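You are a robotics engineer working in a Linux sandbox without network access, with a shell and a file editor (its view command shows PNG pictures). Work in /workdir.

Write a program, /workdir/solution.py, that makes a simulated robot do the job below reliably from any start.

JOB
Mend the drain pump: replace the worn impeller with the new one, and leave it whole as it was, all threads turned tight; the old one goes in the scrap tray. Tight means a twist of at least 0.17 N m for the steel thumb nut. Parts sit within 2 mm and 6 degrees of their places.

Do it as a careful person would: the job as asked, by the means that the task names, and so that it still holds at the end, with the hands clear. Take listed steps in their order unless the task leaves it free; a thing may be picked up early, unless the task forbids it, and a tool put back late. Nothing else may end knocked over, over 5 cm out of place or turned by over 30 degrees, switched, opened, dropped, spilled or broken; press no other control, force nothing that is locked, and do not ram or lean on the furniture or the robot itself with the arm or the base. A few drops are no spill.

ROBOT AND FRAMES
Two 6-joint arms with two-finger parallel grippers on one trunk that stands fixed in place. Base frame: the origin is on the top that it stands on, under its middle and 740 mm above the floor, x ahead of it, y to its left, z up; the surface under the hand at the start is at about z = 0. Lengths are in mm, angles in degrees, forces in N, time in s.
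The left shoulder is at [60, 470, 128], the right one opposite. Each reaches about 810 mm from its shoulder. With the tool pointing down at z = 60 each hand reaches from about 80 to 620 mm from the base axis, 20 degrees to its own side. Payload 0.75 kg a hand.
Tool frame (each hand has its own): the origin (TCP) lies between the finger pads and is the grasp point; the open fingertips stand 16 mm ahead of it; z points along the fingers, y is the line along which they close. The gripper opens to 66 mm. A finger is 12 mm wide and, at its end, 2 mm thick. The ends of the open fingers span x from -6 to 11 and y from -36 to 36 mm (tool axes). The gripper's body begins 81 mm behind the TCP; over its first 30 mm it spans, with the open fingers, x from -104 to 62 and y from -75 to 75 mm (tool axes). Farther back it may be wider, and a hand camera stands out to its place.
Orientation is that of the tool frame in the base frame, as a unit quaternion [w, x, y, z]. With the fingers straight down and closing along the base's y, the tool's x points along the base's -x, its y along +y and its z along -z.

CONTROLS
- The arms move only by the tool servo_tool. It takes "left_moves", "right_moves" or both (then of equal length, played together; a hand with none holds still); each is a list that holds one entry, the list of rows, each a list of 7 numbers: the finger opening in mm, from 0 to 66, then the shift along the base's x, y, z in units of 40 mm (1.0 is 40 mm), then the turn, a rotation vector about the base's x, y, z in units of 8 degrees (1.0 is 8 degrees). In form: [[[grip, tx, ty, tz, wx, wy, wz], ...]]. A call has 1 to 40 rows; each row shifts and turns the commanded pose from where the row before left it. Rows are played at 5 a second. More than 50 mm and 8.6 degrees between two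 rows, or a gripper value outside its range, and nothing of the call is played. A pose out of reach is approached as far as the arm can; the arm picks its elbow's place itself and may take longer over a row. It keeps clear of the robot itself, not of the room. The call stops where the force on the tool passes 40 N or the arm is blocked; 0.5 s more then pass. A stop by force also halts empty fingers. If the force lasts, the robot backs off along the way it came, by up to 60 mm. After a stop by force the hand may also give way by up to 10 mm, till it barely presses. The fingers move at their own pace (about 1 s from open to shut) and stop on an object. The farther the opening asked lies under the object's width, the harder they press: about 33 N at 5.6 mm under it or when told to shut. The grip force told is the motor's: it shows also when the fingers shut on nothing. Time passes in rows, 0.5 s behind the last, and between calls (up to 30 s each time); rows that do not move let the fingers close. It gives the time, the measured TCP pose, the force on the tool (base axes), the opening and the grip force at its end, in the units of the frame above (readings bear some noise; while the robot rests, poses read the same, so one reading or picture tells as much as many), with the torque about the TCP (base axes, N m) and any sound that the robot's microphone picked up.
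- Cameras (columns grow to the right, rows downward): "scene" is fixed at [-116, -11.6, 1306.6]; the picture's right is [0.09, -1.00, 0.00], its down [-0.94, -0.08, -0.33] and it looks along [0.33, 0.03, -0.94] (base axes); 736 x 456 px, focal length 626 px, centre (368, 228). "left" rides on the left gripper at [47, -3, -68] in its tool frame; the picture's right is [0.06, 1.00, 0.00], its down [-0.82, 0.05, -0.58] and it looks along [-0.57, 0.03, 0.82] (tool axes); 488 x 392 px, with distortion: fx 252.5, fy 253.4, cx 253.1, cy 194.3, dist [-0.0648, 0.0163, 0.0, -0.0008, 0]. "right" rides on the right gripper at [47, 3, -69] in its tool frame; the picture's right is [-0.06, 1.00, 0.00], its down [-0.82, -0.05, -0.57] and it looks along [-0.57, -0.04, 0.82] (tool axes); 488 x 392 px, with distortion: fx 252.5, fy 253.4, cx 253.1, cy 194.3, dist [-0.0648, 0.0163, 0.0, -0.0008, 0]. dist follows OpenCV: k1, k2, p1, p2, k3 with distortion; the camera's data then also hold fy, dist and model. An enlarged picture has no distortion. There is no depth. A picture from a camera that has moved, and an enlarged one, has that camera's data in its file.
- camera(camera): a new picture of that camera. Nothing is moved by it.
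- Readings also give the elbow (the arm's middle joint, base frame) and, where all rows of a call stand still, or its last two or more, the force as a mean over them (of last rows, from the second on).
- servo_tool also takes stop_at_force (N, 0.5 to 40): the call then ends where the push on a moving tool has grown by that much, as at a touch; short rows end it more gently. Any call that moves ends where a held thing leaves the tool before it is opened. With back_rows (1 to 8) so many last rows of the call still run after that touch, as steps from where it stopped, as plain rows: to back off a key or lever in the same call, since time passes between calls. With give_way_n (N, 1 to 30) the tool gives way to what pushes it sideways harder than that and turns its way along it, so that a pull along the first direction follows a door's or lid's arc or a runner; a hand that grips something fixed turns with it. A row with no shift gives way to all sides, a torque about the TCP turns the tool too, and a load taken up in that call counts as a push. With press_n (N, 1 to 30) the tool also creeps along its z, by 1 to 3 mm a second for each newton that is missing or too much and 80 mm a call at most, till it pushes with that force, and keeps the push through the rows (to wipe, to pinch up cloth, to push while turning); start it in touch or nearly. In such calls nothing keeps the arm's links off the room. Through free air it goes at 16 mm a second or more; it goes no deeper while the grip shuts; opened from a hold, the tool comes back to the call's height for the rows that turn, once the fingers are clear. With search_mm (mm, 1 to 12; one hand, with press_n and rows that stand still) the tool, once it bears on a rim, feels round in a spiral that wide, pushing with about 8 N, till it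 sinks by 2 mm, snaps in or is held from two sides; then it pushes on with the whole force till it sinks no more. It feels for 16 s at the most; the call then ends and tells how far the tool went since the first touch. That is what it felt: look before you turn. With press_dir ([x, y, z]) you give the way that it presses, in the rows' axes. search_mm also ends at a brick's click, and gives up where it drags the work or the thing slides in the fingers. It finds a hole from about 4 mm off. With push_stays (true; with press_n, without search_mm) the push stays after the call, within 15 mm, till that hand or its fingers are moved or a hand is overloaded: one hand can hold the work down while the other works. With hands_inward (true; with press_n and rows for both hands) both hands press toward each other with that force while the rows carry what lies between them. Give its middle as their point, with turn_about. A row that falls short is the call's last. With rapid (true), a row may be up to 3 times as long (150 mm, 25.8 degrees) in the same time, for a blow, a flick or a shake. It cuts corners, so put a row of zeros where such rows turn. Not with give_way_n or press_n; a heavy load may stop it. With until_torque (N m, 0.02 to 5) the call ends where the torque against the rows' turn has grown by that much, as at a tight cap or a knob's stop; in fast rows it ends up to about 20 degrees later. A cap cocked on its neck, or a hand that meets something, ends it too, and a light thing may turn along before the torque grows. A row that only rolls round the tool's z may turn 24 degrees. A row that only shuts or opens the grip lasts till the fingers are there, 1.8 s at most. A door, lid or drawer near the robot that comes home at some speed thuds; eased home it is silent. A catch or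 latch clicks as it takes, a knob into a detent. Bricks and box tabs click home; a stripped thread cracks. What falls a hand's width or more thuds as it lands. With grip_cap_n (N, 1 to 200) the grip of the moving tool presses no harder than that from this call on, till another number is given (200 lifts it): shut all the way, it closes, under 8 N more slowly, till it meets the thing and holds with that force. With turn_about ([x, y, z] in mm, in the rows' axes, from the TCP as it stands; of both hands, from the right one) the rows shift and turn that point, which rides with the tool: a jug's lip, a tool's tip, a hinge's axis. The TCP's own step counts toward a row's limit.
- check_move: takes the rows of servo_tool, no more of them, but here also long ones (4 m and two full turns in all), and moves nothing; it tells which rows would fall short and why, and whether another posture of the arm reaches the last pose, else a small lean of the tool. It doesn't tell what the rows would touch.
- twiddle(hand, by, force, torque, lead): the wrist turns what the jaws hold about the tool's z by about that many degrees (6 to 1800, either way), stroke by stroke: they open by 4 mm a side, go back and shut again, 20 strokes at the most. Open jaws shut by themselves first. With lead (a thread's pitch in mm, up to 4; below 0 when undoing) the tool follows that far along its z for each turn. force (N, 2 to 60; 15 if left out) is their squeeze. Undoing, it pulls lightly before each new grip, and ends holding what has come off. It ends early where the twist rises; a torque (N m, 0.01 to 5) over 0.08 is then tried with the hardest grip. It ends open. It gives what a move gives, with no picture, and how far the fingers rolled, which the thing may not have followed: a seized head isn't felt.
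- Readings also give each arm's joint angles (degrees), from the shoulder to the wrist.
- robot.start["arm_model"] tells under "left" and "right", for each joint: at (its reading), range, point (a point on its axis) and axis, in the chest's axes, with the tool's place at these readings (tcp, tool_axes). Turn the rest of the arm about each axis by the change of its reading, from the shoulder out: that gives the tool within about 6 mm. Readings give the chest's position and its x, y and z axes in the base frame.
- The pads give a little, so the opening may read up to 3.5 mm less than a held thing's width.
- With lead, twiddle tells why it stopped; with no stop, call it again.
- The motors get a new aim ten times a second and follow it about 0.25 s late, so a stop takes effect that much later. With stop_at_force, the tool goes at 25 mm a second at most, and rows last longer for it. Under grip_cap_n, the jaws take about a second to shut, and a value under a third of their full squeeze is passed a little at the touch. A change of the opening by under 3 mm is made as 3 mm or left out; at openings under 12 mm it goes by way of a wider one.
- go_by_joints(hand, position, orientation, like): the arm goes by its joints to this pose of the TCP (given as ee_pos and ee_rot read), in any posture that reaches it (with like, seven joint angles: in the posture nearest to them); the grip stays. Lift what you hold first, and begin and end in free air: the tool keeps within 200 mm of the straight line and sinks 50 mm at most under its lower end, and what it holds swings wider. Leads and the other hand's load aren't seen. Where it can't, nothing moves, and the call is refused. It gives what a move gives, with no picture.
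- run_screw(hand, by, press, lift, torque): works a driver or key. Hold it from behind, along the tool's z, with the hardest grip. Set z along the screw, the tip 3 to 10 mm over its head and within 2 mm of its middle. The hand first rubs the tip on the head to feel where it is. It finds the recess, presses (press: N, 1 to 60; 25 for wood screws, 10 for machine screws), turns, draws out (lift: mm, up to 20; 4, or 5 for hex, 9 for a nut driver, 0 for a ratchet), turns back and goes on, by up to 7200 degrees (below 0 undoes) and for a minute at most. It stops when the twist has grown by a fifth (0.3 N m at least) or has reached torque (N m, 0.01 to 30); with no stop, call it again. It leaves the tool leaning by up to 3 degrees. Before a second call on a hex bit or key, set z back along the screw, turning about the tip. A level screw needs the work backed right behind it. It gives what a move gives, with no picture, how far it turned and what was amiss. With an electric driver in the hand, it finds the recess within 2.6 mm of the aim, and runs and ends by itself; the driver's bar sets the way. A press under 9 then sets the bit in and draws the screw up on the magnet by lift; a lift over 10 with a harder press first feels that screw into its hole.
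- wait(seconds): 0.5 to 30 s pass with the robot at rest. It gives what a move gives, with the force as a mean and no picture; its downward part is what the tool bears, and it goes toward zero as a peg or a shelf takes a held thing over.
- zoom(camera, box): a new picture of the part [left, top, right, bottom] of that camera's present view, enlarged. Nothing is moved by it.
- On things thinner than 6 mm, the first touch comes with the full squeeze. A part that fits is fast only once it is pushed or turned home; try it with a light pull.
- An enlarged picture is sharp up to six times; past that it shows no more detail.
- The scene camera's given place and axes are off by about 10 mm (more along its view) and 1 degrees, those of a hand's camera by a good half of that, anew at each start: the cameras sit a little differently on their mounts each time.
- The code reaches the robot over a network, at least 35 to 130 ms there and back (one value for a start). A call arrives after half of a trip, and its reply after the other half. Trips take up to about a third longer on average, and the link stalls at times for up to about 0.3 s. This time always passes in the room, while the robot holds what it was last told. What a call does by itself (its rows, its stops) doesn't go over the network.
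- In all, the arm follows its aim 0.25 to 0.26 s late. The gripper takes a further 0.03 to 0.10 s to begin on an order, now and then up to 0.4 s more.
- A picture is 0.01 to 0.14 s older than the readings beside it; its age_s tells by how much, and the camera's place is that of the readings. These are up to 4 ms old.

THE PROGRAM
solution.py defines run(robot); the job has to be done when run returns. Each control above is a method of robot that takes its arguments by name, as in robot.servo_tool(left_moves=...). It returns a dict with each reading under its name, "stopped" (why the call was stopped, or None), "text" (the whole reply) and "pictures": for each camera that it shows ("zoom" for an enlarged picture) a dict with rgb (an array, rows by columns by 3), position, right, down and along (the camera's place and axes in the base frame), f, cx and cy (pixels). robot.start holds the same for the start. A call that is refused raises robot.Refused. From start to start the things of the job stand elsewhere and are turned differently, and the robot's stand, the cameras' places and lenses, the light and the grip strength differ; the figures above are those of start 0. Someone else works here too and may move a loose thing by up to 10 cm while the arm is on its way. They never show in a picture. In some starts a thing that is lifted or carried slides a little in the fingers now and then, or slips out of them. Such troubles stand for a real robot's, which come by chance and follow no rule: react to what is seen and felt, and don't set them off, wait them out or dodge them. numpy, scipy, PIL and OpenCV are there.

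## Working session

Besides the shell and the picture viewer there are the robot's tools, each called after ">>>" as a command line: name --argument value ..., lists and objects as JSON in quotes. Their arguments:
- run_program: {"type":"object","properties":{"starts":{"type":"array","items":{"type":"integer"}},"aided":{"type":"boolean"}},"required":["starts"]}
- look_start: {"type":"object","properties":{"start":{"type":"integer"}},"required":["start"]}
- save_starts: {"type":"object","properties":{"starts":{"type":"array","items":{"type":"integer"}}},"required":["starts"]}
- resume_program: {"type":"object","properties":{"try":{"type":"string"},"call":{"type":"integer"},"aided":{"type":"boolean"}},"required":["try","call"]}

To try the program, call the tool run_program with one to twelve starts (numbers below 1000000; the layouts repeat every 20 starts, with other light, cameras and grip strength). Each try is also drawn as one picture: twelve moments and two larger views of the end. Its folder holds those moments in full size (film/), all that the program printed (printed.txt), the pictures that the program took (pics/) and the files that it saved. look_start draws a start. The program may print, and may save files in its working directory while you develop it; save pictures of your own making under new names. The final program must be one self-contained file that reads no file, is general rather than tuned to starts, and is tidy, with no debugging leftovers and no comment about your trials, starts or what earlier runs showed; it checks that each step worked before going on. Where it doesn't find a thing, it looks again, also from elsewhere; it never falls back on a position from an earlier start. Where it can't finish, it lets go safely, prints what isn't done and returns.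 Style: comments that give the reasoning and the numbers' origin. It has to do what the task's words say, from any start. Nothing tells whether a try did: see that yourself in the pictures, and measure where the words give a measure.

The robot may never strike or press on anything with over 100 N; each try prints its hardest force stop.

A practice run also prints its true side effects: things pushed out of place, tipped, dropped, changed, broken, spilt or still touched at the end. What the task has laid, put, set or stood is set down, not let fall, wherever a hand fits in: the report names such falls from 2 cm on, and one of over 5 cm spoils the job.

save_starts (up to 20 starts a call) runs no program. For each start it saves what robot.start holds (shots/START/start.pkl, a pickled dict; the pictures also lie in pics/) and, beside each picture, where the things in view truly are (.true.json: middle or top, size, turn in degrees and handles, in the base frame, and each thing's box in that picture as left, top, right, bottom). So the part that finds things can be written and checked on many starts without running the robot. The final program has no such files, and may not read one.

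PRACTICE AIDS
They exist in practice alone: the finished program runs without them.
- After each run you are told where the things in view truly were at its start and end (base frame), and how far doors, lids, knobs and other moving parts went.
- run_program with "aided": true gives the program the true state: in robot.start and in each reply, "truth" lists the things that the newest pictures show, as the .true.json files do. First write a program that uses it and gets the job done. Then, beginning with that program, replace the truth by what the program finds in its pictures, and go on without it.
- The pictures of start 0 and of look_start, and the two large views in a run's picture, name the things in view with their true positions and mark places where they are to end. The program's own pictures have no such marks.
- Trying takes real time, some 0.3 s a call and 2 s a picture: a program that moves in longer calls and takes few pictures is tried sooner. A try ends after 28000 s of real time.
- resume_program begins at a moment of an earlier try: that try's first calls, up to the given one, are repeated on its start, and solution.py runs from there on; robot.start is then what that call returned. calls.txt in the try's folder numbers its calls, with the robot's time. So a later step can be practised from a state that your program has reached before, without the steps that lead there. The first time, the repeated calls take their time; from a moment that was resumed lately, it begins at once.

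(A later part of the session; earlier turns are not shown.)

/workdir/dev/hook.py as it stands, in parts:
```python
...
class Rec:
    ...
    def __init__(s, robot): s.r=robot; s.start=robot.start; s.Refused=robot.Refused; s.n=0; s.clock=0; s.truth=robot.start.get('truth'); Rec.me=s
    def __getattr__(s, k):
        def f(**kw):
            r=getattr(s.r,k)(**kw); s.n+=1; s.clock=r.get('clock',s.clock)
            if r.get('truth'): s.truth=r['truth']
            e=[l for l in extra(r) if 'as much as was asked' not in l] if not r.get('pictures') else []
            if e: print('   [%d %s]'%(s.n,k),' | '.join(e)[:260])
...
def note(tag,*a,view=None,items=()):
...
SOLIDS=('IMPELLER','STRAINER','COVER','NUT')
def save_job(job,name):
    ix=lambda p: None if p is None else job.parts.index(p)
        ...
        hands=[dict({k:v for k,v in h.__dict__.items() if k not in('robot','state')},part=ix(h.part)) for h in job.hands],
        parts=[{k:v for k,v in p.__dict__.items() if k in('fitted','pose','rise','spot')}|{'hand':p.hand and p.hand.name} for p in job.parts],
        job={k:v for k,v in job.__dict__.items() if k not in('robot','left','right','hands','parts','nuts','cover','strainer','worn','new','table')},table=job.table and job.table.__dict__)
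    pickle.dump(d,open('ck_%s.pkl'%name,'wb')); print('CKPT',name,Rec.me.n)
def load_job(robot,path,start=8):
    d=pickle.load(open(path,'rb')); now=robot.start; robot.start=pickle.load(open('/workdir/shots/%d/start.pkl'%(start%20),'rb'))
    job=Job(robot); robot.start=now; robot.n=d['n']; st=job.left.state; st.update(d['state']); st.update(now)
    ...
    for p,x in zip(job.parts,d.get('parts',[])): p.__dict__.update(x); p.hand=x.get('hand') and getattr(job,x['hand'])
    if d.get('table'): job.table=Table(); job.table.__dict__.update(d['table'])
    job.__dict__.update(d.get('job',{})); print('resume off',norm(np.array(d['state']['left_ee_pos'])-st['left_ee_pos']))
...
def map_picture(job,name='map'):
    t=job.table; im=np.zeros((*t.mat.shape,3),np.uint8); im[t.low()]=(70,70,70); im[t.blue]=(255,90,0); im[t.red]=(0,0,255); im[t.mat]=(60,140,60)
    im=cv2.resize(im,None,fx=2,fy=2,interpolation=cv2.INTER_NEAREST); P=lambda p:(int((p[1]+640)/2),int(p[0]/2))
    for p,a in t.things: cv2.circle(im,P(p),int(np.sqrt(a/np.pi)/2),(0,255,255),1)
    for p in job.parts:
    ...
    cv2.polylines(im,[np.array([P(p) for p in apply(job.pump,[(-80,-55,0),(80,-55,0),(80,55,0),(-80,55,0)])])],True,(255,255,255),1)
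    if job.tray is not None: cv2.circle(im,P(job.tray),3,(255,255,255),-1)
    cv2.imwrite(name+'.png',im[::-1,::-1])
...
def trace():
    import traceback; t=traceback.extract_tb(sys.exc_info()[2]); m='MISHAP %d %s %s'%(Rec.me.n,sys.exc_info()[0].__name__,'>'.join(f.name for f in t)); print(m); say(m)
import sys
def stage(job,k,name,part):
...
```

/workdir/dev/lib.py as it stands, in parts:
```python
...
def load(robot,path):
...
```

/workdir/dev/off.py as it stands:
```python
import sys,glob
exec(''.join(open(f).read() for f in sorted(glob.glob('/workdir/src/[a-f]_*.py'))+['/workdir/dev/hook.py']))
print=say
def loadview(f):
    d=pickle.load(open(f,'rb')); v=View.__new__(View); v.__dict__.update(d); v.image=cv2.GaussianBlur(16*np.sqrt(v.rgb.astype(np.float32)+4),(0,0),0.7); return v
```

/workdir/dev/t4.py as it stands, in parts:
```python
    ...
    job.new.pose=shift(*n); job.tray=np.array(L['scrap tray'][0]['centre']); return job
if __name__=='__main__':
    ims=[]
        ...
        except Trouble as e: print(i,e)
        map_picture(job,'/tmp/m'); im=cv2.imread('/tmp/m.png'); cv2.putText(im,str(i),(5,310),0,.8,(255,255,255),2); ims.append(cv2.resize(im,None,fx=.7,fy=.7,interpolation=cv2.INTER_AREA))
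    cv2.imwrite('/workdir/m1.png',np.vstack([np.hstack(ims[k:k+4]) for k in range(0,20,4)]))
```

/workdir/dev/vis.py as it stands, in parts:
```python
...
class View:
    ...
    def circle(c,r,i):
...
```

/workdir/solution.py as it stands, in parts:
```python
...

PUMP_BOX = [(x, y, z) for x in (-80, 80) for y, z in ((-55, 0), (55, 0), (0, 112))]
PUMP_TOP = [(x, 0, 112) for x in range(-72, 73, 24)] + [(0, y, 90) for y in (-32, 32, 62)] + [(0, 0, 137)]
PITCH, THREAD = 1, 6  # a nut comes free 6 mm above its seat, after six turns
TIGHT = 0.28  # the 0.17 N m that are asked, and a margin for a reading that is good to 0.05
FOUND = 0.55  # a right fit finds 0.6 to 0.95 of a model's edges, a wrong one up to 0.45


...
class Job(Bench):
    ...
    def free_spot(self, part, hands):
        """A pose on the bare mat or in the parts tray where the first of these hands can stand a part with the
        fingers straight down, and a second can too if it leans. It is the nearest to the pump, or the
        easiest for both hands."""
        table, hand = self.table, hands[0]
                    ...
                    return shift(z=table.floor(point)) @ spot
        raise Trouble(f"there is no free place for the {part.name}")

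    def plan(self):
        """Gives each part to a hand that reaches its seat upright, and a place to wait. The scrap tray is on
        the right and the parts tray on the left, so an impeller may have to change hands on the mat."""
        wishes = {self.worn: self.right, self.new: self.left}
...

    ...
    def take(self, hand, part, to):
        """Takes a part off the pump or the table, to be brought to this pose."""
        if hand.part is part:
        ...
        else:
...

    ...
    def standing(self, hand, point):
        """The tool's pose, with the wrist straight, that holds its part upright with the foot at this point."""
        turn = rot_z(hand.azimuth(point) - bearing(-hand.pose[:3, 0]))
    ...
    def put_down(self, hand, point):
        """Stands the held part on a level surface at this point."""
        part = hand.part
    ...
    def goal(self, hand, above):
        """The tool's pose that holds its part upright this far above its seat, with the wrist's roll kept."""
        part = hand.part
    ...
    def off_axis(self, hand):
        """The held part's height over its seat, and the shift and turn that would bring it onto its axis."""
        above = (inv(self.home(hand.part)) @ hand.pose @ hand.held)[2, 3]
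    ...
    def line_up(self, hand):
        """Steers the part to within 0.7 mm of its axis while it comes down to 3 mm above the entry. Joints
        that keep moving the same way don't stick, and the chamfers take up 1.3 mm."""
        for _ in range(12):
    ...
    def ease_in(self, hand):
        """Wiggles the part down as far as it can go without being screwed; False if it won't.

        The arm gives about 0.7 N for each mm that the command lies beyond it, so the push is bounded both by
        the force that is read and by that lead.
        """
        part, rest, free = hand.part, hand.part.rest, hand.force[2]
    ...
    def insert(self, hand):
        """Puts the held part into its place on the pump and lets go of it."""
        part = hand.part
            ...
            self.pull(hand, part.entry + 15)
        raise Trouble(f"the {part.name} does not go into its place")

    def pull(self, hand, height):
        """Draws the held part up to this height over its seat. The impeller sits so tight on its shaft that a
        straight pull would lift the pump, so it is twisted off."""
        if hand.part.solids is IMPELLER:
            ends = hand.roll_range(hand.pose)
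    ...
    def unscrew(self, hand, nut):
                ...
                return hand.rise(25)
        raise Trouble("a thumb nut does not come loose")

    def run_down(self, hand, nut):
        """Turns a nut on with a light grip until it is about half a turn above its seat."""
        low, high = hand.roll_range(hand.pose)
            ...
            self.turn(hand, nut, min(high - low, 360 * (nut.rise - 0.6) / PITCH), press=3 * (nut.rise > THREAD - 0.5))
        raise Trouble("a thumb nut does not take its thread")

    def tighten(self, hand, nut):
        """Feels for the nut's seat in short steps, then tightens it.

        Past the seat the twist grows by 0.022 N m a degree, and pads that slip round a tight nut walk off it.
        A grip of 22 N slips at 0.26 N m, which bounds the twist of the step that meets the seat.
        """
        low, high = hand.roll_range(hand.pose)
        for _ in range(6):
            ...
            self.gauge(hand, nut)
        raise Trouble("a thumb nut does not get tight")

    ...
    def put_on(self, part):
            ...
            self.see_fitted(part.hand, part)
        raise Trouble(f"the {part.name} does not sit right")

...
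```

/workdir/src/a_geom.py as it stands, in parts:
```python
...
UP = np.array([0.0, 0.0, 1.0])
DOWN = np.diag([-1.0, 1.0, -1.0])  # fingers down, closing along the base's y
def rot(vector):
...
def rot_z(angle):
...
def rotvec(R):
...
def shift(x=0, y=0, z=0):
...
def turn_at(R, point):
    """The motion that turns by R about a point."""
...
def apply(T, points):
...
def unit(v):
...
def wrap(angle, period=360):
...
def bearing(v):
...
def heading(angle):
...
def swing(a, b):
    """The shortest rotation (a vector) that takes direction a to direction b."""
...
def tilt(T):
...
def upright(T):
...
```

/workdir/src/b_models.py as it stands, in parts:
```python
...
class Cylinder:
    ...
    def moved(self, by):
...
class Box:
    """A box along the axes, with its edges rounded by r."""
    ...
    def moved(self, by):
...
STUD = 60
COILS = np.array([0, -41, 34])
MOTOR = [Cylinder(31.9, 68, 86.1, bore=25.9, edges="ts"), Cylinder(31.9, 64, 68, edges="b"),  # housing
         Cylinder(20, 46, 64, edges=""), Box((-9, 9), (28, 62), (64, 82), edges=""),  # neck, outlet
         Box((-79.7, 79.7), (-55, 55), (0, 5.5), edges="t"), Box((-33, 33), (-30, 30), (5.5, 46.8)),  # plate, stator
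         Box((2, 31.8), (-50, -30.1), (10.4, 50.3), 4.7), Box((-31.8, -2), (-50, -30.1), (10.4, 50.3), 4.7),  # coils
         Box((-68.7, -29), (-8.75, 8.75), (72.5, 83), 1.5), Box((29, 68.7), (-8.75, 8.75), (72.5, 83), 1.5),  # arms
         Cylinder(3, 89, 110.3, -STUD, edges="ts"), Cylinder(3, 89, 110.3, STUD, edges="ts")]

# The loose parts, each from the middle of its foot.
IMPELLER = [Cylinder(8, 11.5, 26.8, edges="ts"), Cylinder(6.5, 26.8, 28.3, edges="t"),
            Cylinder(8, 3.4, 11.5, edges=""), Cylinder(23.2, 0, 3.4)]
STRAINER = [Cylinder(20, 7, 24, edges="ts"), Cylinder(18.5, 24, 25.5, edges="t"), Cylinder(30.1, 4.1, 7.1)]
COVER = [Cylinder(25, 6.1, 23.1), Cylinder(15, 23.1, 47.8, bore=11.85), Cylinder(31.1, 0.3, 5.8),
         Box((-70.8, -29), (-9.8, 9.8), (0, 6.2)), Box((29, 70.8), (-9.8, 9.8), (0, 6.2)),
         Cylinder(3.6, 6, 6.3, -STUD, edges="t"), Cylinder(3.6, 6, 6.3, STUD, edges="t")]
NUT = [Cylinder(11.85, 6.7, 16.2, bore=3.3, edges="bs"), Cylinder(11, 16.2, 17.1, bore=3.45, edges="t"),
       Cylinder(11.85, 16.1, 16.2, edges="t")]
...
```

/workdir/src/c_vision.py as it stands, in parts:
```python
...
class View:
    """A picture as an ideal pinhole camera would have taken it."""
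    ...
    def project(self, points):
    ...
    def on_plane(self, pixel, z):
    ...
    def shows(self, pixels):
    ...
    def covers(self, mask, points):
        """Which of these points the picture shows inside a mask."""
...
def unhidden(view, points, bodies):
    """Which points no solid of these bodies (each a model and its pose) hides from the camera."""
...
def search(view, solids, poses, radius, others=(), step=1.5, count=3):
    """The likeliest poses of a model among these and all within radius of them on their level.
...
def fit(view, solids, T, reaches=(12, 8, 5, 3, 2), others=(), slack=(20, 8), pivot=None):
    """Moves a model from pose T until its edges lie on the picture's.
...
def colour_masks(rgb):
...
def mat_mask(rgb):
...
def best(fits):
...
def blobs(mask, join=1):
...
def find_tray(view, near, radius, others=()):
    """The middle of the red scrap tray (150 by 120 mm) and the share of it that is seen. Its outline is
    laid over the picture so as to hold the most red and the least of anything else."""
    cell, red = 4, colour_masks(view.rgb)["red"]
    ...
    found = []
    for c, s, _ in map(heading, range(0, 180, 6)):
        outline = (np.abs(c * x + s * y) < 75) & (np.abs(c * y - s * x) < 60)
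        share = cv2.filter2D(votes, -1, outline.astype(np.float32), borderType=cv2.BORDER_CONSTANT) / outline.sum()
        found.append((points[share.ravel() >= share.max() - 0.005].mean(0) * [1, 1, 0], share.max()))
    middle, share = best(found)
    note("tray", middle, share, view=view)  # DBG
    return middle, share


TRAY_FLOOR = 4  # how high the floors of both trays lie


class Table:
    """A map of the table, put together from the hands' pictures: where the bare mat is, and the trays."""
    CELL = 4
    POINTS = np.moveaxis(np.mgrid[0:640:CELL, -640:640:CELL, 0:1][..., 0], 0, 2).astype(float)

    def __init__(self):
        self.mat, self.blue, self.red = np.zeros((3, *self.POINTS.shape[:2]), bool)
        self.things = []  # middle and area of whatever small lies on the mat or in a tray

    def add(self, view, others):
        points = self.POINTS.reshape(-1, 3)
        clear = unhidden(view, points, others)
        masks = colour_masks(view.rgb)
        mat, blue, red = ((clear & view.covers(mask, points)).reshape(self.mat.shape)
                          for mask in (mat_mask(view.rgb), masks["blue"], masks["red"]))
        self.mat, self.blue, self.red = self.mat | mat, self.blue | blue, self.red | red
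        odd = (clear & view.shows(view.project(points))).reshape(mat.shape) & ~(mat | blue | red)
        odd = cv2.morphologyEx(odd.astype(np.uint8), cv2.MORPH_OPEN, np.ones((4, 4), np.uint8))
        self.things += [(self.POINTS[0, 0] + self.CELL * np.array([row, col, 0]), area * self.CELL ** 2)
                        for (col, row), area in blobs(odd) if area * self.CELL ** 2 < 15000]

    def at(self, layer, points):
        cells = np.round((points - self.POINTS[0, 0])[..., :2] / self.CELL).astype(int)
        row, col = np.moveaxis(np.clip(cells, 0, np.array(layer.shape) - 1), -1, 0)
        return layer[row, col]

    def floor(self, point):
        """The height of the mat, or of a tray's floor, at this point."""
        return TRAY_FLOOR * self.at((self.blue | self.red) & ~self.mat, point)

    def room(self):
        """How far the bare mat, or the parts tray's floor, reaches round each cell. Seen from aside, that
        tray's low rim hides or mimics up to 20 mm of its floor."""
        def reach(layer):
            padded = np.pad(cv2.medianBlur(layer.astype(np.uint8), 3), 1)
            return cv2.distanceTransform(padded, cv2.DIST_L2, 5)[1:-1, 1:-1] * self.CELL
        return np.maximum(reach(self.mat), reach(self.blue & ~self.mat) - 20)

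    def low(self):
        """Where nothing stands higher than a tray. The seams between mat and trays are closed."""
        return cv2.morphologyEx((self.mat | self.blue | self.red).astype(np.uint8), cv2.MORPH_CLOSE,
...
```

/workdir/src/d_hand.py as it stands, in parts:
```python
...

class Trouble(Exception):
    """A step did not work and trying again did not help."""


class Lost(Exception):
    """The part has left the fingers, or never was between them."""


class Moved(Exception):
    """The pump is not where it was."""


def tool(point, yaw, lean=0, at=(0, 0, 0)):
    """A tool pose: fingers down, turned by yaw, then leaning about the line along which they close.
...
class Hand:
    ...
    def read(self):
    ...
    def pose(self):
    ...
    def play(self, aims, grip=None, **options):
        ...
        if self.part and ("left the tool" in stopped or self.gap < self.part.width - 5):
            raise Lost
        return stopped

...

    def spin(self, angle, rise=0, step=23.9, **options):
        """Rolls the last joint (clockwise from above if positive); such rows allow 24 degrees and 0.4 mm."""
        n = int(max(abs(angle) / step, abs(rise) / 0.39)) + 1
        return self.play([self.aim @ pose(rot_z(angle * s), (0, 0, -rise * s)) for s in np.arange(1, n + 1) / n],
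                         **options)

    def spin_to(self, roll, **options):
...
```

View /workdir/m1.png

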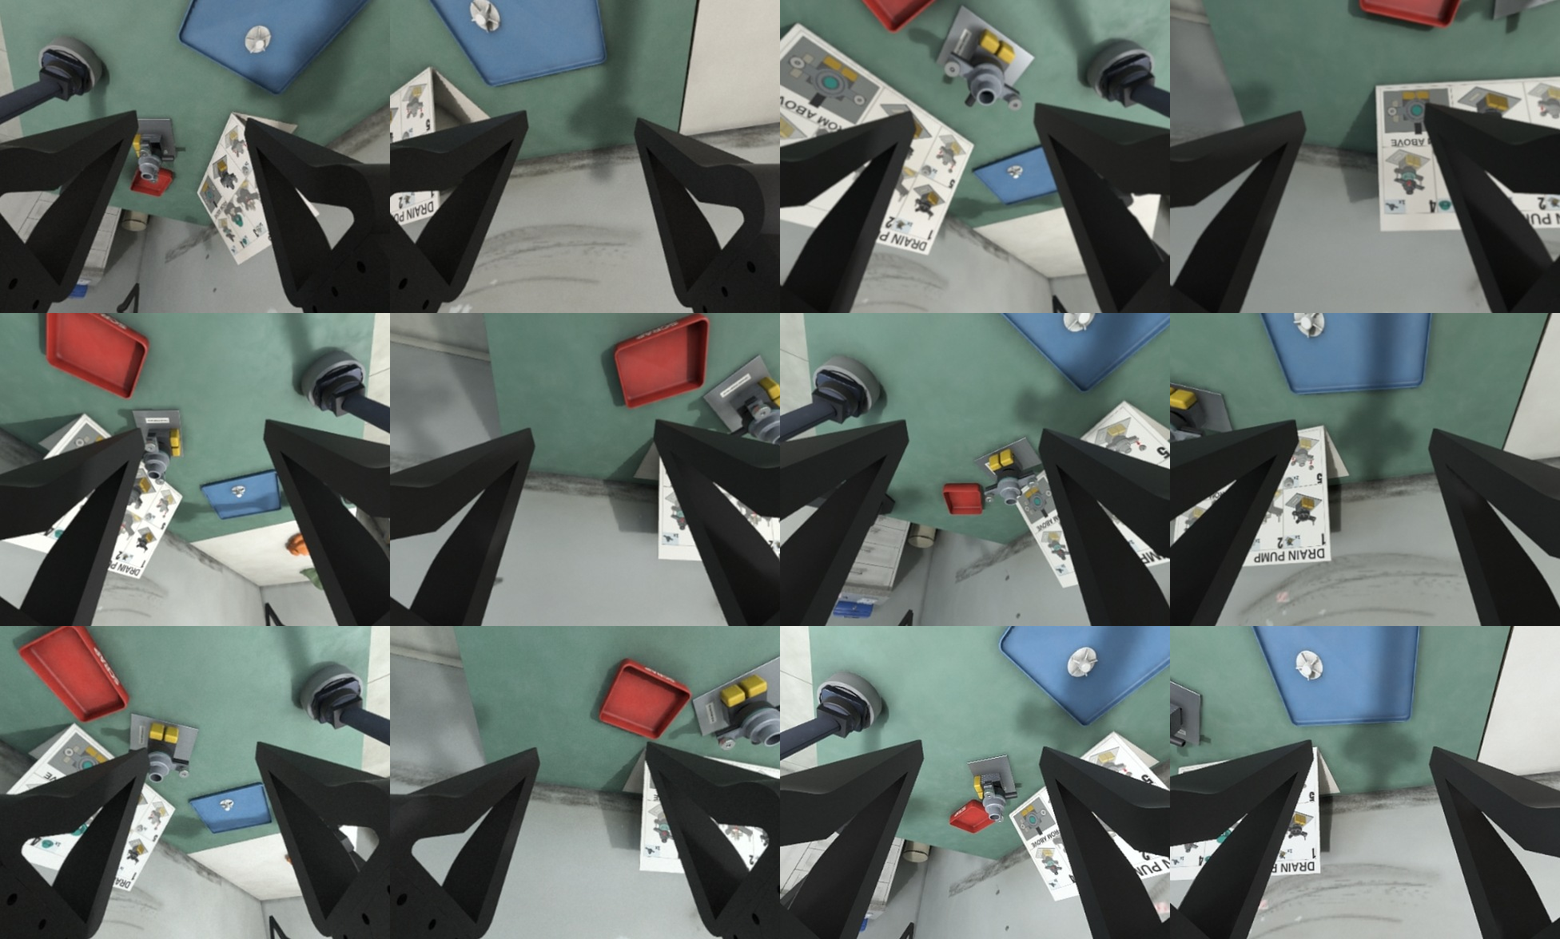

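```bash
cd /workdir; cat > dev/t9.py <<'E'
exec(open('/workdir/dev/off.py').read())
import re
ims=[]
for f in sorted(glob.glob('runs/030*/log.txt')):
    log=open(f).read(); seen=set()
    for m in re.finditer(r'^(\d+) \d+ loose (\w+) impeller (\S+)',log,re.M):
        if float(m[3])<0.6: continue
        v=loadview(f[:-7]+'v/%04d_loose.pkl'%int(m[1])); T=v.poses[0]
        P=apply(T,[r*heading(a)+3.4*UP for r in (12,16,20) for a in range(0,360,15)]); px=v.project(P); ok=v.shows(px)
        c=v.rgb[px[ok,1].astype(int),px[ok,0].astype(int)].astype(float)
        H=apply(T,[r*heading(a)+28.3*UP for r in (2,4) for a in range(0,360,30)]); hx=v.project(H); h=np.median(v.rgb[hx[:,1].astype(int),hx[:,0].astype(int)],0); d=np.median(c,0)
        print(f[9:-8],m[1],m[2],d,'b/r %.2f'%(d[2]/d[0]),h,'b/r %.2f'%(h[2]/h[0]))
        if m[2] not in seen: seen.add(m[2]); ims.append(cv2.resize(v.rgb[...,::-1],None,fx=.55,fy=.55))
cv2.imwrite('m1.png',np.vstack([np.hstack(ims[:6]),np.hstack(ims[6:12])]))
E
python3 dev/t9.py
```

```text
start0 44 new [184.5 191.  187.5] b/r 1.02 [228. 233. 232.] b/r 1.02
start0 267 worn [68.5 54.5 39. ] b/r 0.57 [68. 55. 39.] b/r 0.57
start0 270 new [166. 173. 170.] b/r 1.02 [211.  216.  214.5] b/r 1.02
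start0 276 new [126. 130. 124.] b/r 0.98 [129.5 134.  127. ] b/r 0.98
start0 289 new [155.  160.5 155.5] b/r 1.00 [107.5 115.5 114.5] b/r 1.07
start0 292 new [178. 175. 167.] b/r 0.94 [213.5 208.  200. ] b/r 0.94
start0 296 new [123.5 124.  116. ] b/r 0.94 [114.  116.  109.5] b/r 0.96
start10 44 new [208. 203. 180.] b/r 0.87 [246.5 243.  224. ] b/r 0.91
start10 248 worn [78. 62. 38.] b/r 0.49 [72.5 59.  36. ] b/r 0.50
start10 251 new [198. 193. 173.] b/r 0.87 [232. 229. 210.] b/r 0.91
start10 256 new [184.  178.5 159. ] b/r 0.86 [205. 199. 176.] b/r 0.86
start10 268 new [164.  158.5 140. ] b/r 0.85 [120. 117. 106.] b/r 0.88
start10 271 new [216. 216. 182.] b/r 0.84 [255. 255. 225.] b/r 0.88
start10 293 new [198.5 192.  170. ] b/r 0.86 [239. 237. 222.] b/r 0.93
start10 296 new [204.  199.5 166. ] b/r 0.81 [232. 233. 205.] b/r 0.88
start10 300 new [123.5 125.5 106. ] b/r 0.86 [118. 122. 104.] b/r 0.88
start13 47 new [174.  171.5 164.5] b/r 0.95 [222. 219. 212.] b/r 0.95
start13 252 worn [88. 72. 54.] b/r 0.61 [81.5 67.  49. ] b/r 0.60
start13 255 new [191. 189. 183.] b/r 0.96 [193.5 191.5 183. ] b/r 0.95
start13 260 new [183. 181. 174.] b/r 0.95 [210.  206.5 197.5] b/r 0.94
start13 273 new [166. 165. 159.] b/r 0.96 [163.  162.5 157.5] b/r 0.97
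start13 276 new [192.5 193.  186.5] b/r 0.97 [235. 236. 230.] b/r 0.98
start13 279 new [114.5 118.  115. ] b/r 1.00 [107.5 112.  110. ] b/r 1.02
start15 44 new [207.  210.5 206.5] b/r 1.00 [235. 239. 241.] b/r 1.03
start15 268 worn [62.5 51.  37. ] b/r 0.59 [55.5 46.  33. ] b/r 0.59
start15 271 new [240. 243. 238.] b/r 0.99 [255. 255. 255.] b/r 1.00
start15 273 new [201.5 206.  200.5] b/r 1.00 [228. 232. 230.] b/r 1.01
start15 284 new [182.  185.5 178.5] b/r 0.98 [116.5 126.5 126. ] b/r 1.08
start15 287 new [207.5 208.5 203.5] b/r 0.98 [237. 238. 240.] b/r 1.01
start15 291 new [146.5 152.5 148.5] b/r 1.01 [129. 137. 136.] b/r 1.05
start3 44 new [209. 209. 202.] b/r 0.97 [255. 255. 252.] b/r 0.99
start3 240 worn [85.5 71.5 54.5] b/r 0.64 [63.  50.5 38. ] b/r 0.60
start3 243 worn [100.5  82.   64. ] b/r 0.64 [132.5 105.5  79.5] b/r 0.60
start3 248 worn [53.  43.  32.5] b/r 0.61 [52.  43.  32.5] b/r 0.62
start3 262 worn [67. 53. 42.] b/r 0.63 [56. 45. 32.] b/r 0.57
start3 265 new [196.  194.5 186.5] b/r 0.95 [255. 255. 251.] b/r 0.98
start3 268 new [140. 141. 133.] b/r 0.95 [155.5 154.  144.5] b/r 0.93
start7 44 new [223.  226.  224.5] b/r 1.01 [231.5 236.  236. ] b/r 1.02
start7 266 worn [95. 80. 63.] b/r 0.66 [79. 66. 48.] b/r 0.61
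start7 269 new [242.  244.5 243.5] b/r 1.01 [247. 251. 252.] b/r 1.02
start7 276 new [247. 250. 249.] b/r 1.01 [255. 255. 255.] b/r 1.00
start7 288 new [232. 234. 230.] b/r 0.99 [175.  181.  181.5] b/r 1.04
start7 291 new [249. 253. 252.] b/r 1.01 [253.  254.5 255. ] b/r 1.01
start7 295 new [169.5 177.  174. ] b/r 1.03 [158.5 168.  166.5] b/r 1.05
```

View /workdir/m1.png

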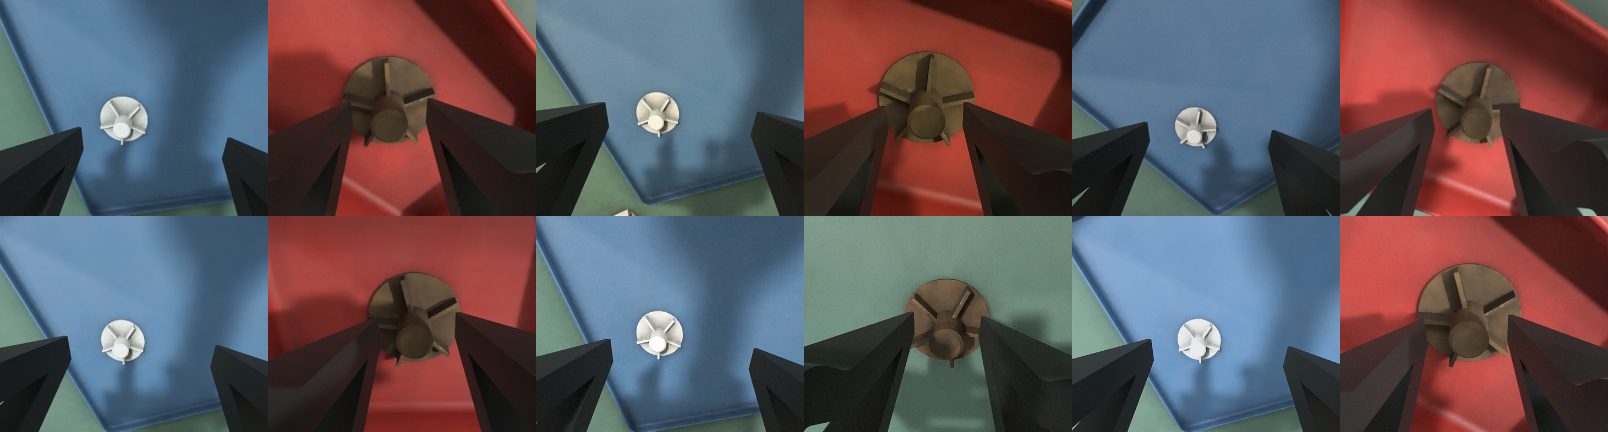

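```bash
cd /workdir; python3 - <<'E'
import re
def sub(f,a,b,n=1):
    s=open(f).read(); assert s.count(a)>=1,(f,a); assert n!=1 or s.count(a)==1,(f,a,s.count(a)); open(f,'w').write(s.replace(a,b))
f='src/b_models.py'
sub(f,'''# The loose parts, each from the middle of its foot.''','''PUMP_BOX = [(x, y, z) for x in (-80, 80) for y, z in ((-55, 0), (55, 0), (0, 112))]
OUTLET = Box((-9, 9), (28, 70), (64, 82))  # too dark to be fitted, but in a hand's way
SCRAP_TRAY = Box((-75, 75), (-60, 60), (0, 35))
TRAY_FLOOR = 4  # how high the floors of both trays lie

# The loose parts, each from the middle of its foot.''')
f='src/c_vision.py'
sub(f,'''    """The middle of the red scrap tray (150 by 120 mm) and the share of it that is seen. Its outline is
    laid over the picture so as to hold the most red and the least of anything else."""''',
'''    """The pose of the red scrap tray and the share of it that is seen. Its outline is laid over the
    picture so as to hold the most red and the least of anything else."""''')
sub(f,'''    for c, s, _ in map(heading, range(0, 180, 6)):
        outline = (np.abs(c * x + s * y) < 75) & (np.abs(c * y - s * x) < 60)
''','''    for yaw in range(0, 180, 6):
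        c, s, _ = heading(yaw)
        outline = (np.abs(c * x + s * y) < SCRAP_TRAY.hi[0]) & (np.abs(c * y - s * x) < SCRAP_TRAY.hi[1])
''')
sub(f,'''        found.append((points[share.ravel() >= share.max() - 0.005].mean(0) * [1, 1, 0], share.max()))
    middle, share = best(found)
    note("tray", middle, share, view=view)  # DBG
    return middle, share


TRAY_FLOOR = 4  # how high the floors of both trays lie
''','''        middle = points[share.ravel() >= share.max() - 0.005].mean(0)
        found.append((pose(rot_z(yaw), middle * [1, 1, 0]), share.max()))
    note("tray", best(found)[0][:3, 3], best(found)[1], view=view, items=[([SCRAP_TRAY], best(found)[0])])  # DBG
    return best(found)


def disc(diameter):
    return cv2.getStructuringElement(cv2.MORPH_ELLIPSE, (diameter, diameter))
''')
s=open(f).read()
i=s.index('class Table:')
s=s[:i]+'''class Table:
    """A map of the table, put together from the hands' pictures: where the bare mat is, the trays, and
    where the air above them is free."""
    CELL = 4
    POINTS = np.moveaxis(np.mgrid[0:640:CELL, -640:640:CELL, 0:1][..., 0], 0, 2).astype(float)

    def __init__(self):
        self.mat, self.blue, self.red = np.zeros((3, *self.POINTS.shape[:2]), bool)
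        self.things = []  # the middles of whatever small lies on the mat or in a tray
        self.pictures = []  # each with the mask of where it shows the table's top

    def add(self, view, solids, pump):
        points = self.POINTS.reshape(-1, 3)
        clear = unhidden(view, points, [(solids, pump)])
        colours = colour_masks(view.rgb)
        masks = mat_mask(view.rgb), colours["blue"], colours["red"]
        mat, blue, red = ((clear & view.covers(mask, points)).reshape(self.mat.shape) for mask in masks)
        self.mat, self.blue, self.red = self.mat | mat, self.blue | blue, self.red | red
        odd = (clear & view.shows(view.project(points))).reshape(mat.shape) & ~(mat | blue | red)
        odd = cv2.morphologyEx(odd.astype(np.uint8), cv2.MORPH_OPEN, np.ones((4, 4), np.uint8))
        self.things += [self.POINTS[0, 0] + self.CELL * np.array([row, col, 0])
                        for (col, row), area in blobs(odd) if area * self.CELL ** 2 < 15000]
        # From up there a loose part is at most 40 px wide, and 10 px are a margin of some 15 mm.
        top = cv2.morphologyEx(np.any(masks, 0).astype(np.uint8), cv2.MORPH_OPEN, disc(3))
        cv2.fillConvexPoly(top, cv2.convexHull(view.project(apply(pump, PUMP_BOX)).astype(np.int32)), 1)
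        top = cv2.morphologyEx(top, cv2.MORPH_CLOSE, disc(41))
        self.pictures.append((view, cv2.erode(top | view.blocked, disc(21)) > 0))

    def at(self, layer, points):
        cells = np.round((points - self.POINTS[0, 0])[..., :2] / self.CELL).astype(int)
        row, col = np.moveaxis(np.clip(cells, 0, np.array(layer.shape) - 1), -1, 0)
        return layer[row, col]

    def floor(self, point):
        """The height of the mat, or of a tray's floor, at this point."""
        return TRAY_FLOOR * self.at((self.blue | self.red) & ~self.mat, point)

    def room(self):
        """How far the bare mat, or the parts tray's floor, reaches round each cell. Seen from aside, that
        tray's low rim hides or mimics up to 20 mm of its floor."""
        def reach(layer):
            padded = np.pad(cv2.medianBlur(layer.astype(np.uint8), 3), 1)
            return cv2.distanceTransform(padded, cv2.DIST_L2, 5)[1:-1, 1:-1] * self.CELL
        return np.maximum(reach(self.mat), reach(self.blue & ~self.mat) - 20)

    def doubtful(self, points):
        """Which of these points may lie in something tall, like the leaflet: those that the pictures show,
        but never with the table's top behind them."""
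        shown = np.any([view.shows(view.project(points)) for view, _ in self.pictures], 0)
        return shown & ~np.any([view.covers(top, points) for view, top in self.pictures], 0)


'''
open(f,'w').write(s)

f='src/d_hand.py'
sub(f,'''class Trouble(Exception):
    """A step did not work and trying again did not help."""


class Lost(Exception):
    """The part has left the fingers, or never was between them."""


class Moved(Exception):
    """The pump is not where it was."""
''','''class Trouble(Exception):
    """A step did not work; the text says what is wrong."""


def within_hand(points, gap, margin=6):
    """Which of these points of the tool's frame lie in or near the body, the camera or the fingers, which
    widen toward the body as their tips' outline does."""
    x, y, z = np.transpose(points)
    back = 16 - z
    depths = ([83 - np.abs(x + 21), 75 - np.abs(y), -81 - z], [52 - np.abs(x - 30), 40 - np.abs(y), -50 - z],
              [x + 2.3 + 0.34 * back, 8.2 + 0.18 * back - x, gap / 2 + 1.6 + 0.48 * back - np.abs(y), back + 3 - margin])
    return np.any([np.min(depth, 0) > -margin for depth in depths], 0)
''')
sub(f,'''            raise Lost
        return stopped''','''            raise Trouble(f"the {self.part.name} has left the fingers")
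        return stopped''')
sub(f,'''    def spin(self, angle, rise=0, step=23.9, **options):
        """Rolls the last joint (clockwise from above if positive); such rows allow 24 degrees and 0.4 mm."""
        n = int(max(abs(angle) / step, abs(rise) / 0.39)) + 1
        return self.play([self.aim @ pose(rot_z(angle * s), (0, 0, -rise * s)) for s in np.arange(1, n + 1) / n],
                         **options)
''','''    def spin(self, angle, rise=0, about=PINCH, **options):
        """Rolls the tool (clockwise from above if positive); such rows allow 24 degrees and 0.4 mm."""
        n = int(max(abs(angle) / 23.9, np.hypot(rise, np.radians(angle) * about[0]) / 0.39)) + 1
        return self.play([self.aim @ shift(z=-rise * s) @ turn_at(rot_z(angle * s), about)
                          for s in np.arange(1, n + 1) / n], **options)
''')
E
cat > src/e_job.py <<'E'
# ---------------------------------------------------------------- the parts, and seeing them

PITCH, THREAD = 1, 6  # a nut comes free 6 mm above its seat, after six turns
TIGHT = 0.28  # the 0.17 N m that are asked, and a margin for a reading that is good to 0.05
FOUND = 0.58  # a right fit finds 0.6 to 0.95 of a model's edges, a wrong one about 0.4


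class Part:
    """A loose part. seat: where its foot sits in the pump's frame, with so much play. entry: how far above
    that it first meets the pump. pinch, width, squeeze: at what height, across how many mm and how hard it
    is held. wiggle, push: by how many degrees and N it is helped into its seat."""

    def __init__(self, name, solids, seat, play, entry, pinch, width, squeeze, radius, wiggle, push):
        self.name, self.solids, self.seat, self.play, self.entry = name, solids, np.array(seat, float), play, entry
        self.pinch, self.width, self.squeeze, self.radius = pinch, width, squeeze, radius
        self.wiggle, self.push = wiggle, push
        self.rest = THREAD if solids is NUT else 0  # how far above its seat it stands when it is put on
        self.round = solids is not COVER
        self.ears = 0 if self.round else 41  # how far they stand out beyond the radius
        self.fitted, self.offset = True, np.zeros(3)  # on the pump, and how far from its seat
        self.pose = None  # where it stands while it is off the pump
        self.hand, self.spot = None, None  # the hand that takes it off and fits it, and its place meanwhile
        self.misses = 0  # how often the fingers have missed it

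    @property
    def rise(self):
        return self.offset[2]

    @property
    def seated(self):
        """Home, or for a nut at least on its thread and not on top of its stud."""
        return self.fitted and self.rise <= 1.6 * self.rest

    def box(self, T, margin=0):
        r = self.radius + self.ears + margin
        return apply(T, [(x, y, z) for x in (-r, r) for y in (-r, r) for z in (0, self.pinch + 12)])

    def footing(self, T):
        """The middles of circles of the part's radius that cover it at T."""
        return apply(T, [(x, 0, 0) for x in (-self.ears, 0, self.ears)])


class Bench:
    """What is known of the things on the table, and the looking that keeps it true."""

    def __init__(self, robot):
        state = dict(robot.start)
        self.left, self.right = self.hands = [Hand(robot, name, state) for name in ("left", "right")]
        self.nuts = [Part("thumb nut", NUT, (x, 0, 95.3), 0.4, 16.1, 11, 23, 33, 12, 7, 5) for x in (-STUD, STUD)]
        self.cover = Part("cover", COVER, (0, 0, 89.2), 0.6, 22.2, 35, 29, 33, 31, 1.2, 5)
        self.strainer = Part("strainer", STRAINER, (0, 0, 82.1), 0.6, 4.1, 19, 39, 14, 30, 7, 5)  # thin plastic
        self.worn, self.new = (Part(name, IMPELLER, (0, 0, 68.2), 0.1, 15.5, 20.5, 15, 33, 24, 40, 11)
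                               for name in ("worn impeller", "new impeller"))
        self.new.fitted = False
        self.parts = [*self.nuts, self.cover, self.strainer, self.worn, self.new]
        self.pump = self.table = self.tray = None

    def home(self, part, above=0):
        return self.pump @ shift(*(part.seat + above * UP))

    def place(self, part):
        hand = self.holder(part)
        return hand.pose @ hand.held if hand else self.home(part) @ shift(*part.offset) if part.fitted else part.pose

    def pump_solids(self, without=None):
        return MOTOR + [solid.moved(part.seat + part.offset) for part in self.parts
                        if part.fitted and part is not without for solid in part.solids]

    def lying_about(self, without):
        return [part for part in self.parts if part is not without and not part.fitted and part.pose is not None]

    def other(self, hand):
        return self.right if hand is self.left else self.left

    def hand_for(self, point):
        return min(self.hands, key=lambda hand: hand.distance(point))

    def holder(self, part):
        return next((hand for hand in self.hands if hand.part is part), None)

    def carried(self, hand):
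        return [(hand.part.solids, self.place(hand.part))] if hand.part else []

    def level(self, hand):
        """The pinch's height at which the fingers, or what they hold, pass 25 mm over the pump."""
        return (137 if self.cover.fitted else 112) + 25 + (hand.part.pinch if hand.part else 5)

    def go(self, hand, target, **options):
        """Brings one hand to a pose, with the other out of its way."""
        self.other(hand).park()
        hand.travel(target, self.level(hand), **options)

    # -------- from high up

    def find_pump(self, hand, inward):
        """Looks for the pump round its last place and at whatever is as yellow as its coils. Returns the
        picture and the pose, or None. The leaflet's drawings of it fit by up to 0.55, so 0.7 is asked."""
        def guesses():
            if self.pump is not None:
                yield self.pump[:3, 3] + 30 * UP, 110, [self.pump @ pose(rot_z(yaw)) for yaw in range(-30, 31, 6)]
            whole = hand.look()
            for pixel, _ in blobs(colour_masks(whole.rgb)["yellow"], 5)[:4]:
                coils, eye = whole.on_plane(pixel, COILS[2]), whole.pose[:3, 3]
                if min(norm(coils - other.shoulder) for other in self.hands) < 680:
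                    # Until it is calibrated, the camera's aim is up to 7 degrees off, and so the distance by 12 %.
                    yield coils, 15, [pose(rot_z(yaw), eye + k * (coils - eye)) @ shift(*-COILS)
                                      for k in (0.88, 1, 1.12) for yaw in range(0, 360, 6)]
        self.other(hand).park()
        hand.overlook(inward if self.pump is None else inward - 55 - hand.side * hand.azimuth(self.pump[:3, 3]))
        solids = self.pump_solids()
        for middle, radius, poses in guesses():
            r = radius / 2 + 85
            view = hand.look(middle + [(x, y, z) for x in (-r, r) for y in (-r, r) for z in (-30, 70)], 4)
            T, score = best(fit(view, solids, T, (14, 10, 8, 6, 4, 3, 2), (), (40, 8), 60 * UP)
                            for T in search(view, solids, poses, radius, step=3, count=5))
            if T is not None: note("found", score, middle, T[:3, 3], bearing(T[:3, 0]), tilt(T), view=view, items=[(solids, T)])  # DBG
            if score >= 0.7:
                return view, T
        return None

    def calibrate(self, hand, view, T):
        """Learns the hand's errors from this and four closer sightings of the pump. Returns the pump's pose,
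        or None if they disagree."""
        solids, sightings = self.pump_solids(), [(view.read, inv(view.pose) @ T)]
        pump, misfit = hand.calibrate(sightings, T)
        further = max(0, 0.7 * (hand.distance(pump[:3, 3]) - 540))  # a leaning hand keeps off
        for distance, roll in ((140, 0), (100, -70), (100, 70), (90, 0)):
            hand.travel(hand.watching(apply(pump, 100 * UP), distance + further, roll), 0)
            view = hand.look(apply(pump, PUMP_BOX), 25)
            turned = [pump @ pose(rot_z(yaw)) for yaw in (-8, -4, 0, 4, 8)]
            T, score = best(fit(view, solids, T, (12, 8, 6, 4, 3, 2), (), (20, 8), 90 * UP)
                            for T in [pump] + search(view, solids, turned, 40, step=2, count=2))
            note("cal", score, apply(T, 100 * UP) - apply(pump, 100 * UP), rotvec(T[:3, :3] @ pump[:3, :3].T), view=view, items=[(solids, T)])  # DBG
            if score < FOUND:
                return None
            sightings.append((view.read, inv(view.pose) @ T))
            pump, misfit = hand.calibrate(sightings, pump)
        note("calibrated", misfit, hand.offsets, (hand.mount - hand.given_mount)[:3, 3], pump[:3, 3], bearing(pump[:3, 0]))  # DBG
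        return pump if misfit < 1.5 else None

    def calibrate_hands(self):
        for hand in self.hands:
            for inward in (15, 35, 55):  # another background helps where the fingers show badly
                hand.overlook(inward)
                if hand.see_fingers():
                    break
            else:
                raise Trouble(f"the {hand.name} camera does not show its fingers")
            hand.park()
        pumps = {}
        for inward in (55, 55, 35, 75):  # the coils may face away from the first hand
            for hand in self.hands:
                found = hand not in pumps and self.find_pump(hand, inward)
                pump = self.calibrate(hand, *found) if found else None
                if pump is not None:
                    self.pump = pumps[hand] = pump
        if len(pumps) < 2:
            raise Trouble("the pump is not to be seen")

        # One hand's sightings can't tell the error of its first joint, but the two hands have to agree.
        def turned(angles):
            return [turn_at(rot_z(a), hand.shoulder) @ pumps[hand] for a, hand in zip(angles, pumps)]

        def misses(angles):
            apart = inv(turned(angles)[0]) @ turned(angles)[1]
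            return np.r_[angles / 0.7, apart[:2, 3] / 2, bearing(apart[:3, 0]) / 0.7]
        angles = least_squares(misses, np.zeros(2)).x
        note("tie", angles, misses(angles))  # DBG
        if norm(misses(angles)) < 6:  # else the pump was moved between the two
            self.pump = turned(angles)[1]
            for hand, angle in zip(pumps, angles):
                hand.offsets[0] += angle

    def find_pump_again(self, part):
        """Finds the pump after a mishap with this part, which may or may not be on it."""
        for hand, _ in itertools.product(sorted(self.hands, key=lambda hand: hand.distance(self.pump[:3, 3])), range(2)):
            found = self.find_pump(hand, 55)
            if found:
                self.pump = upright(found[1])
                self.pump[2, 3] = 0
                return
            part.fitted = not part.fitted and self.seat_free(part)
        raise Trouble("the pump is not to be seen")

    def survey(self):
        """Maps the table anew and finds the scrap tray."""
        self.table, trays = Table(), []
        for hand in sorted(self.hands, key=lambda hand: hand.station == 15):
            self.other(hand).park()
            for inward in (65, 15):
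                hand.overlook(inward)
                view = hand.look()
                self.table.add(view, self.pump_solids(), self.pump)
                trays.append(find_tray(view, (320, -250), 250, [(self.pump_solids(), self.pump)]))
        self.tray = best(trays)[0]

    # -------- from close by

    def see_pump(self, hand, without=None):
        """Refreshes the pump's pose as this hand sees it from where it is. A part whose height is in doubt
        is left out of the fit."""
        view, solids, others = hand.look(apply(self.pump, PUMP_BOX)), self.pump_solids(without), self.carried(hand)
        if without:
            others.append((without.solids, self.place(without)))

        def refine(T):
            return fit(view, solids, T, (10, 6, 4, 3, 2), others, (8, 8, 2, 0.5, 0.5, 5), 90 * UP)
        T, score = refine(self.pump)
        if score < 0.75:
            turned = [self.pump @ pose(rot_z(yaw)) for yaw in range(-12, 13, 3)]
            T, score = best([(T, score), *map(refine, search(view, solids, turned, 30, others))])
        note("pump", score, apply(T, 100 * UP) - apply(self.pump, 100 * UP), rotvec(T[:3, :3] @ self.pump[:3, :3].T), view=view, items=[(solids, T), *others])  # DBG
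        if score < FOUND:
            raise Trouble("the pump is not where it was")
        self.pump = T
        return view

    def see_fitted(self, hand, part):
        """Measures how a part stands on the pump; False if it isn't there. One picture tells little of
        distance, so the part is taken to be on its axis, and one that is then found home (no point of its
        rim over 2.3 mm high, of which 0.7 are the picture's error) to be at its seat's height."""
        view = self.see_pump(hand, part)

        def refine(z, sideways, upward):
            T, score = fit(view, part.solids, self.home(part, z), (4, 3, 2), [(self.pump_solids(part), self.pump)],
                           (sideways, sideways, upward, 2 * part.play, 2 * part.play, 1))
            return inv(self.home(part)) @ T, score
        T, score = best(refine(z, part.play, 3) for z in np.arange(0, part.entry + 2, 2.5))
        note("fitted", part.name, score, T[:3, 3], tilt(T), view=view, items=[(part.solids, self.home(part) @ T), (self.pump_solids(part), self.pump)])  # DBG
        if score < 0.65:
            return False
        if part.rest or T[2, 3] + part.radius * np.sin(np.radians(tilt(T))) > 2.3:
            part.offset = max(0, T[2, 3]) * UP
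        else:
            part.offset = refine(0, 2 * part.play, 0.05)[0][:3, 3] * [1, 1, 0]
            note("aside", part.offset)  # DBG
        return True

    def see_held(self, hand):
        """Refreshes the held part's pose in the fingers, where it may have slid or tipped."""
        part = hand.part
        view = hand.look(part.box(self.place(part), 5))
        view.pose = hand.mount  # so the fit is in the tool's frame, where the pads centre the part in y

        def refine(x=0, z=0, tip=0):
            return fit(view, part.solids, shift(x, 0, z) @ turn_at(rot([0, tip, 0]), PINCH) @ hand.held,
                       (24, 14, 8, 5, 3, 2), slack=(4, 1, 4, 1.5, 5, 5), pivot=part.pinch * UP)
        held, score = refine()
        if score < 0.68:
            held, score = best(itertools.starmap(refine, itertools.product((-4, 0, 4), (0, 5), (-15, 0, 15))))
        note("held", score, apply(held, part.pinch * UP), swing(-UP, held[:3, 2]), view=view, items=[(part.solids, held)])  # DBG
        if score >= FOUND:
            hand.held = held

    def see_loose(self, hand, part, radius):
        """Looks for a part that stands within radius of where it was; False if it isn't there."""
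        view = hand.look(part.box(part.pose, radius))
        poses = [part.pose]
        if not part.round:
            poses = [T @ pose(rot_z(yaw)) for T in search(view, part.solids[:3], poses, radius)
                     for yaw in range(-90, 90, 3)]
        fits = [fit(view, part.solids, T, (8, 5, 3, 2), slack=(5, 5, 2, 1, 1, 5))
                for T in search(view, part.solids, poses, radius if part.round else 2)]
        T, score = best(found for found in fits if self.has_its_colour(view, part, found[0]))
        if fits: note("loose", part.name, score, best(fits)[1], best(fits)[0][:3, 3], best(fits)[0][:3, 3] - part.pose[:3, 3], view=view, items=[(part.solids, best(fits)[0])])  # DBG
        if score >= FOUND:
            part.pose = upright(T)
        return score >= FOUND

    def has_its_colour(self, view, part, T):
        """The impellers differ in colour alone: blue is 0.6 of red on the worn one and about 1 on the new."""
        if part.solids is not IMPELLER:
            return True
        red, _, blue = view.rgb.astype(float).transpose(2, 0, 1)
        on_disc = apply(T, [14 * heading(angle) + 3 * UP for angle in range(0, 360, 10)])
        brown, pale = (view.covers(mask, on_disc).sum() for mask in (blue < 0.74 * red, blue > 0.74 * red))
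        return (brown > pale) == (part is self.worn)

    def see(self, hand, part, radius):
        if part.fitted:
            self.see_pump(hand)
        elif not self.see_loose(hand, part, radius):
            raise Trouble(f"the {part.name} is not where it was")

    def seat_free(self, part):
        return not any(other.fitted and (other.seat == part.seat).all() for other in self.parts if other is not part)

    def on_pump(self, part):
        """Looks whether a part that has got away is in or over its seat."""
        part.fitted = self.seat_free(part)
        if part.fitted:
            self.go(part.hand, part.hand.watching(apply(self.home(part), part.pinch * UP), 75))
            part.fitted = self.see_fitted(part.hand, part)
        return part.fitted

    def find_loose(self, part, near):
        """Takes a close look at the small things in the table's map, the nearest to this point first, and at
        the places round the point in case the map has missed the part."""
        seen = [other.pose[:3, 3] for other in self.lying_about(part)]
        ring = [near * [1, 1, 0] + r * heading(angle) for r in (40, 100) for angle in range(0, 360, 4800 // r)]
        places = [(norm(point - near), point) for point in self.table.things] + [(150, point) for point in ring]
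        for _, middle in sorted(places, key=lambda place: place[0]):
            hand = self.hand_for(middle)
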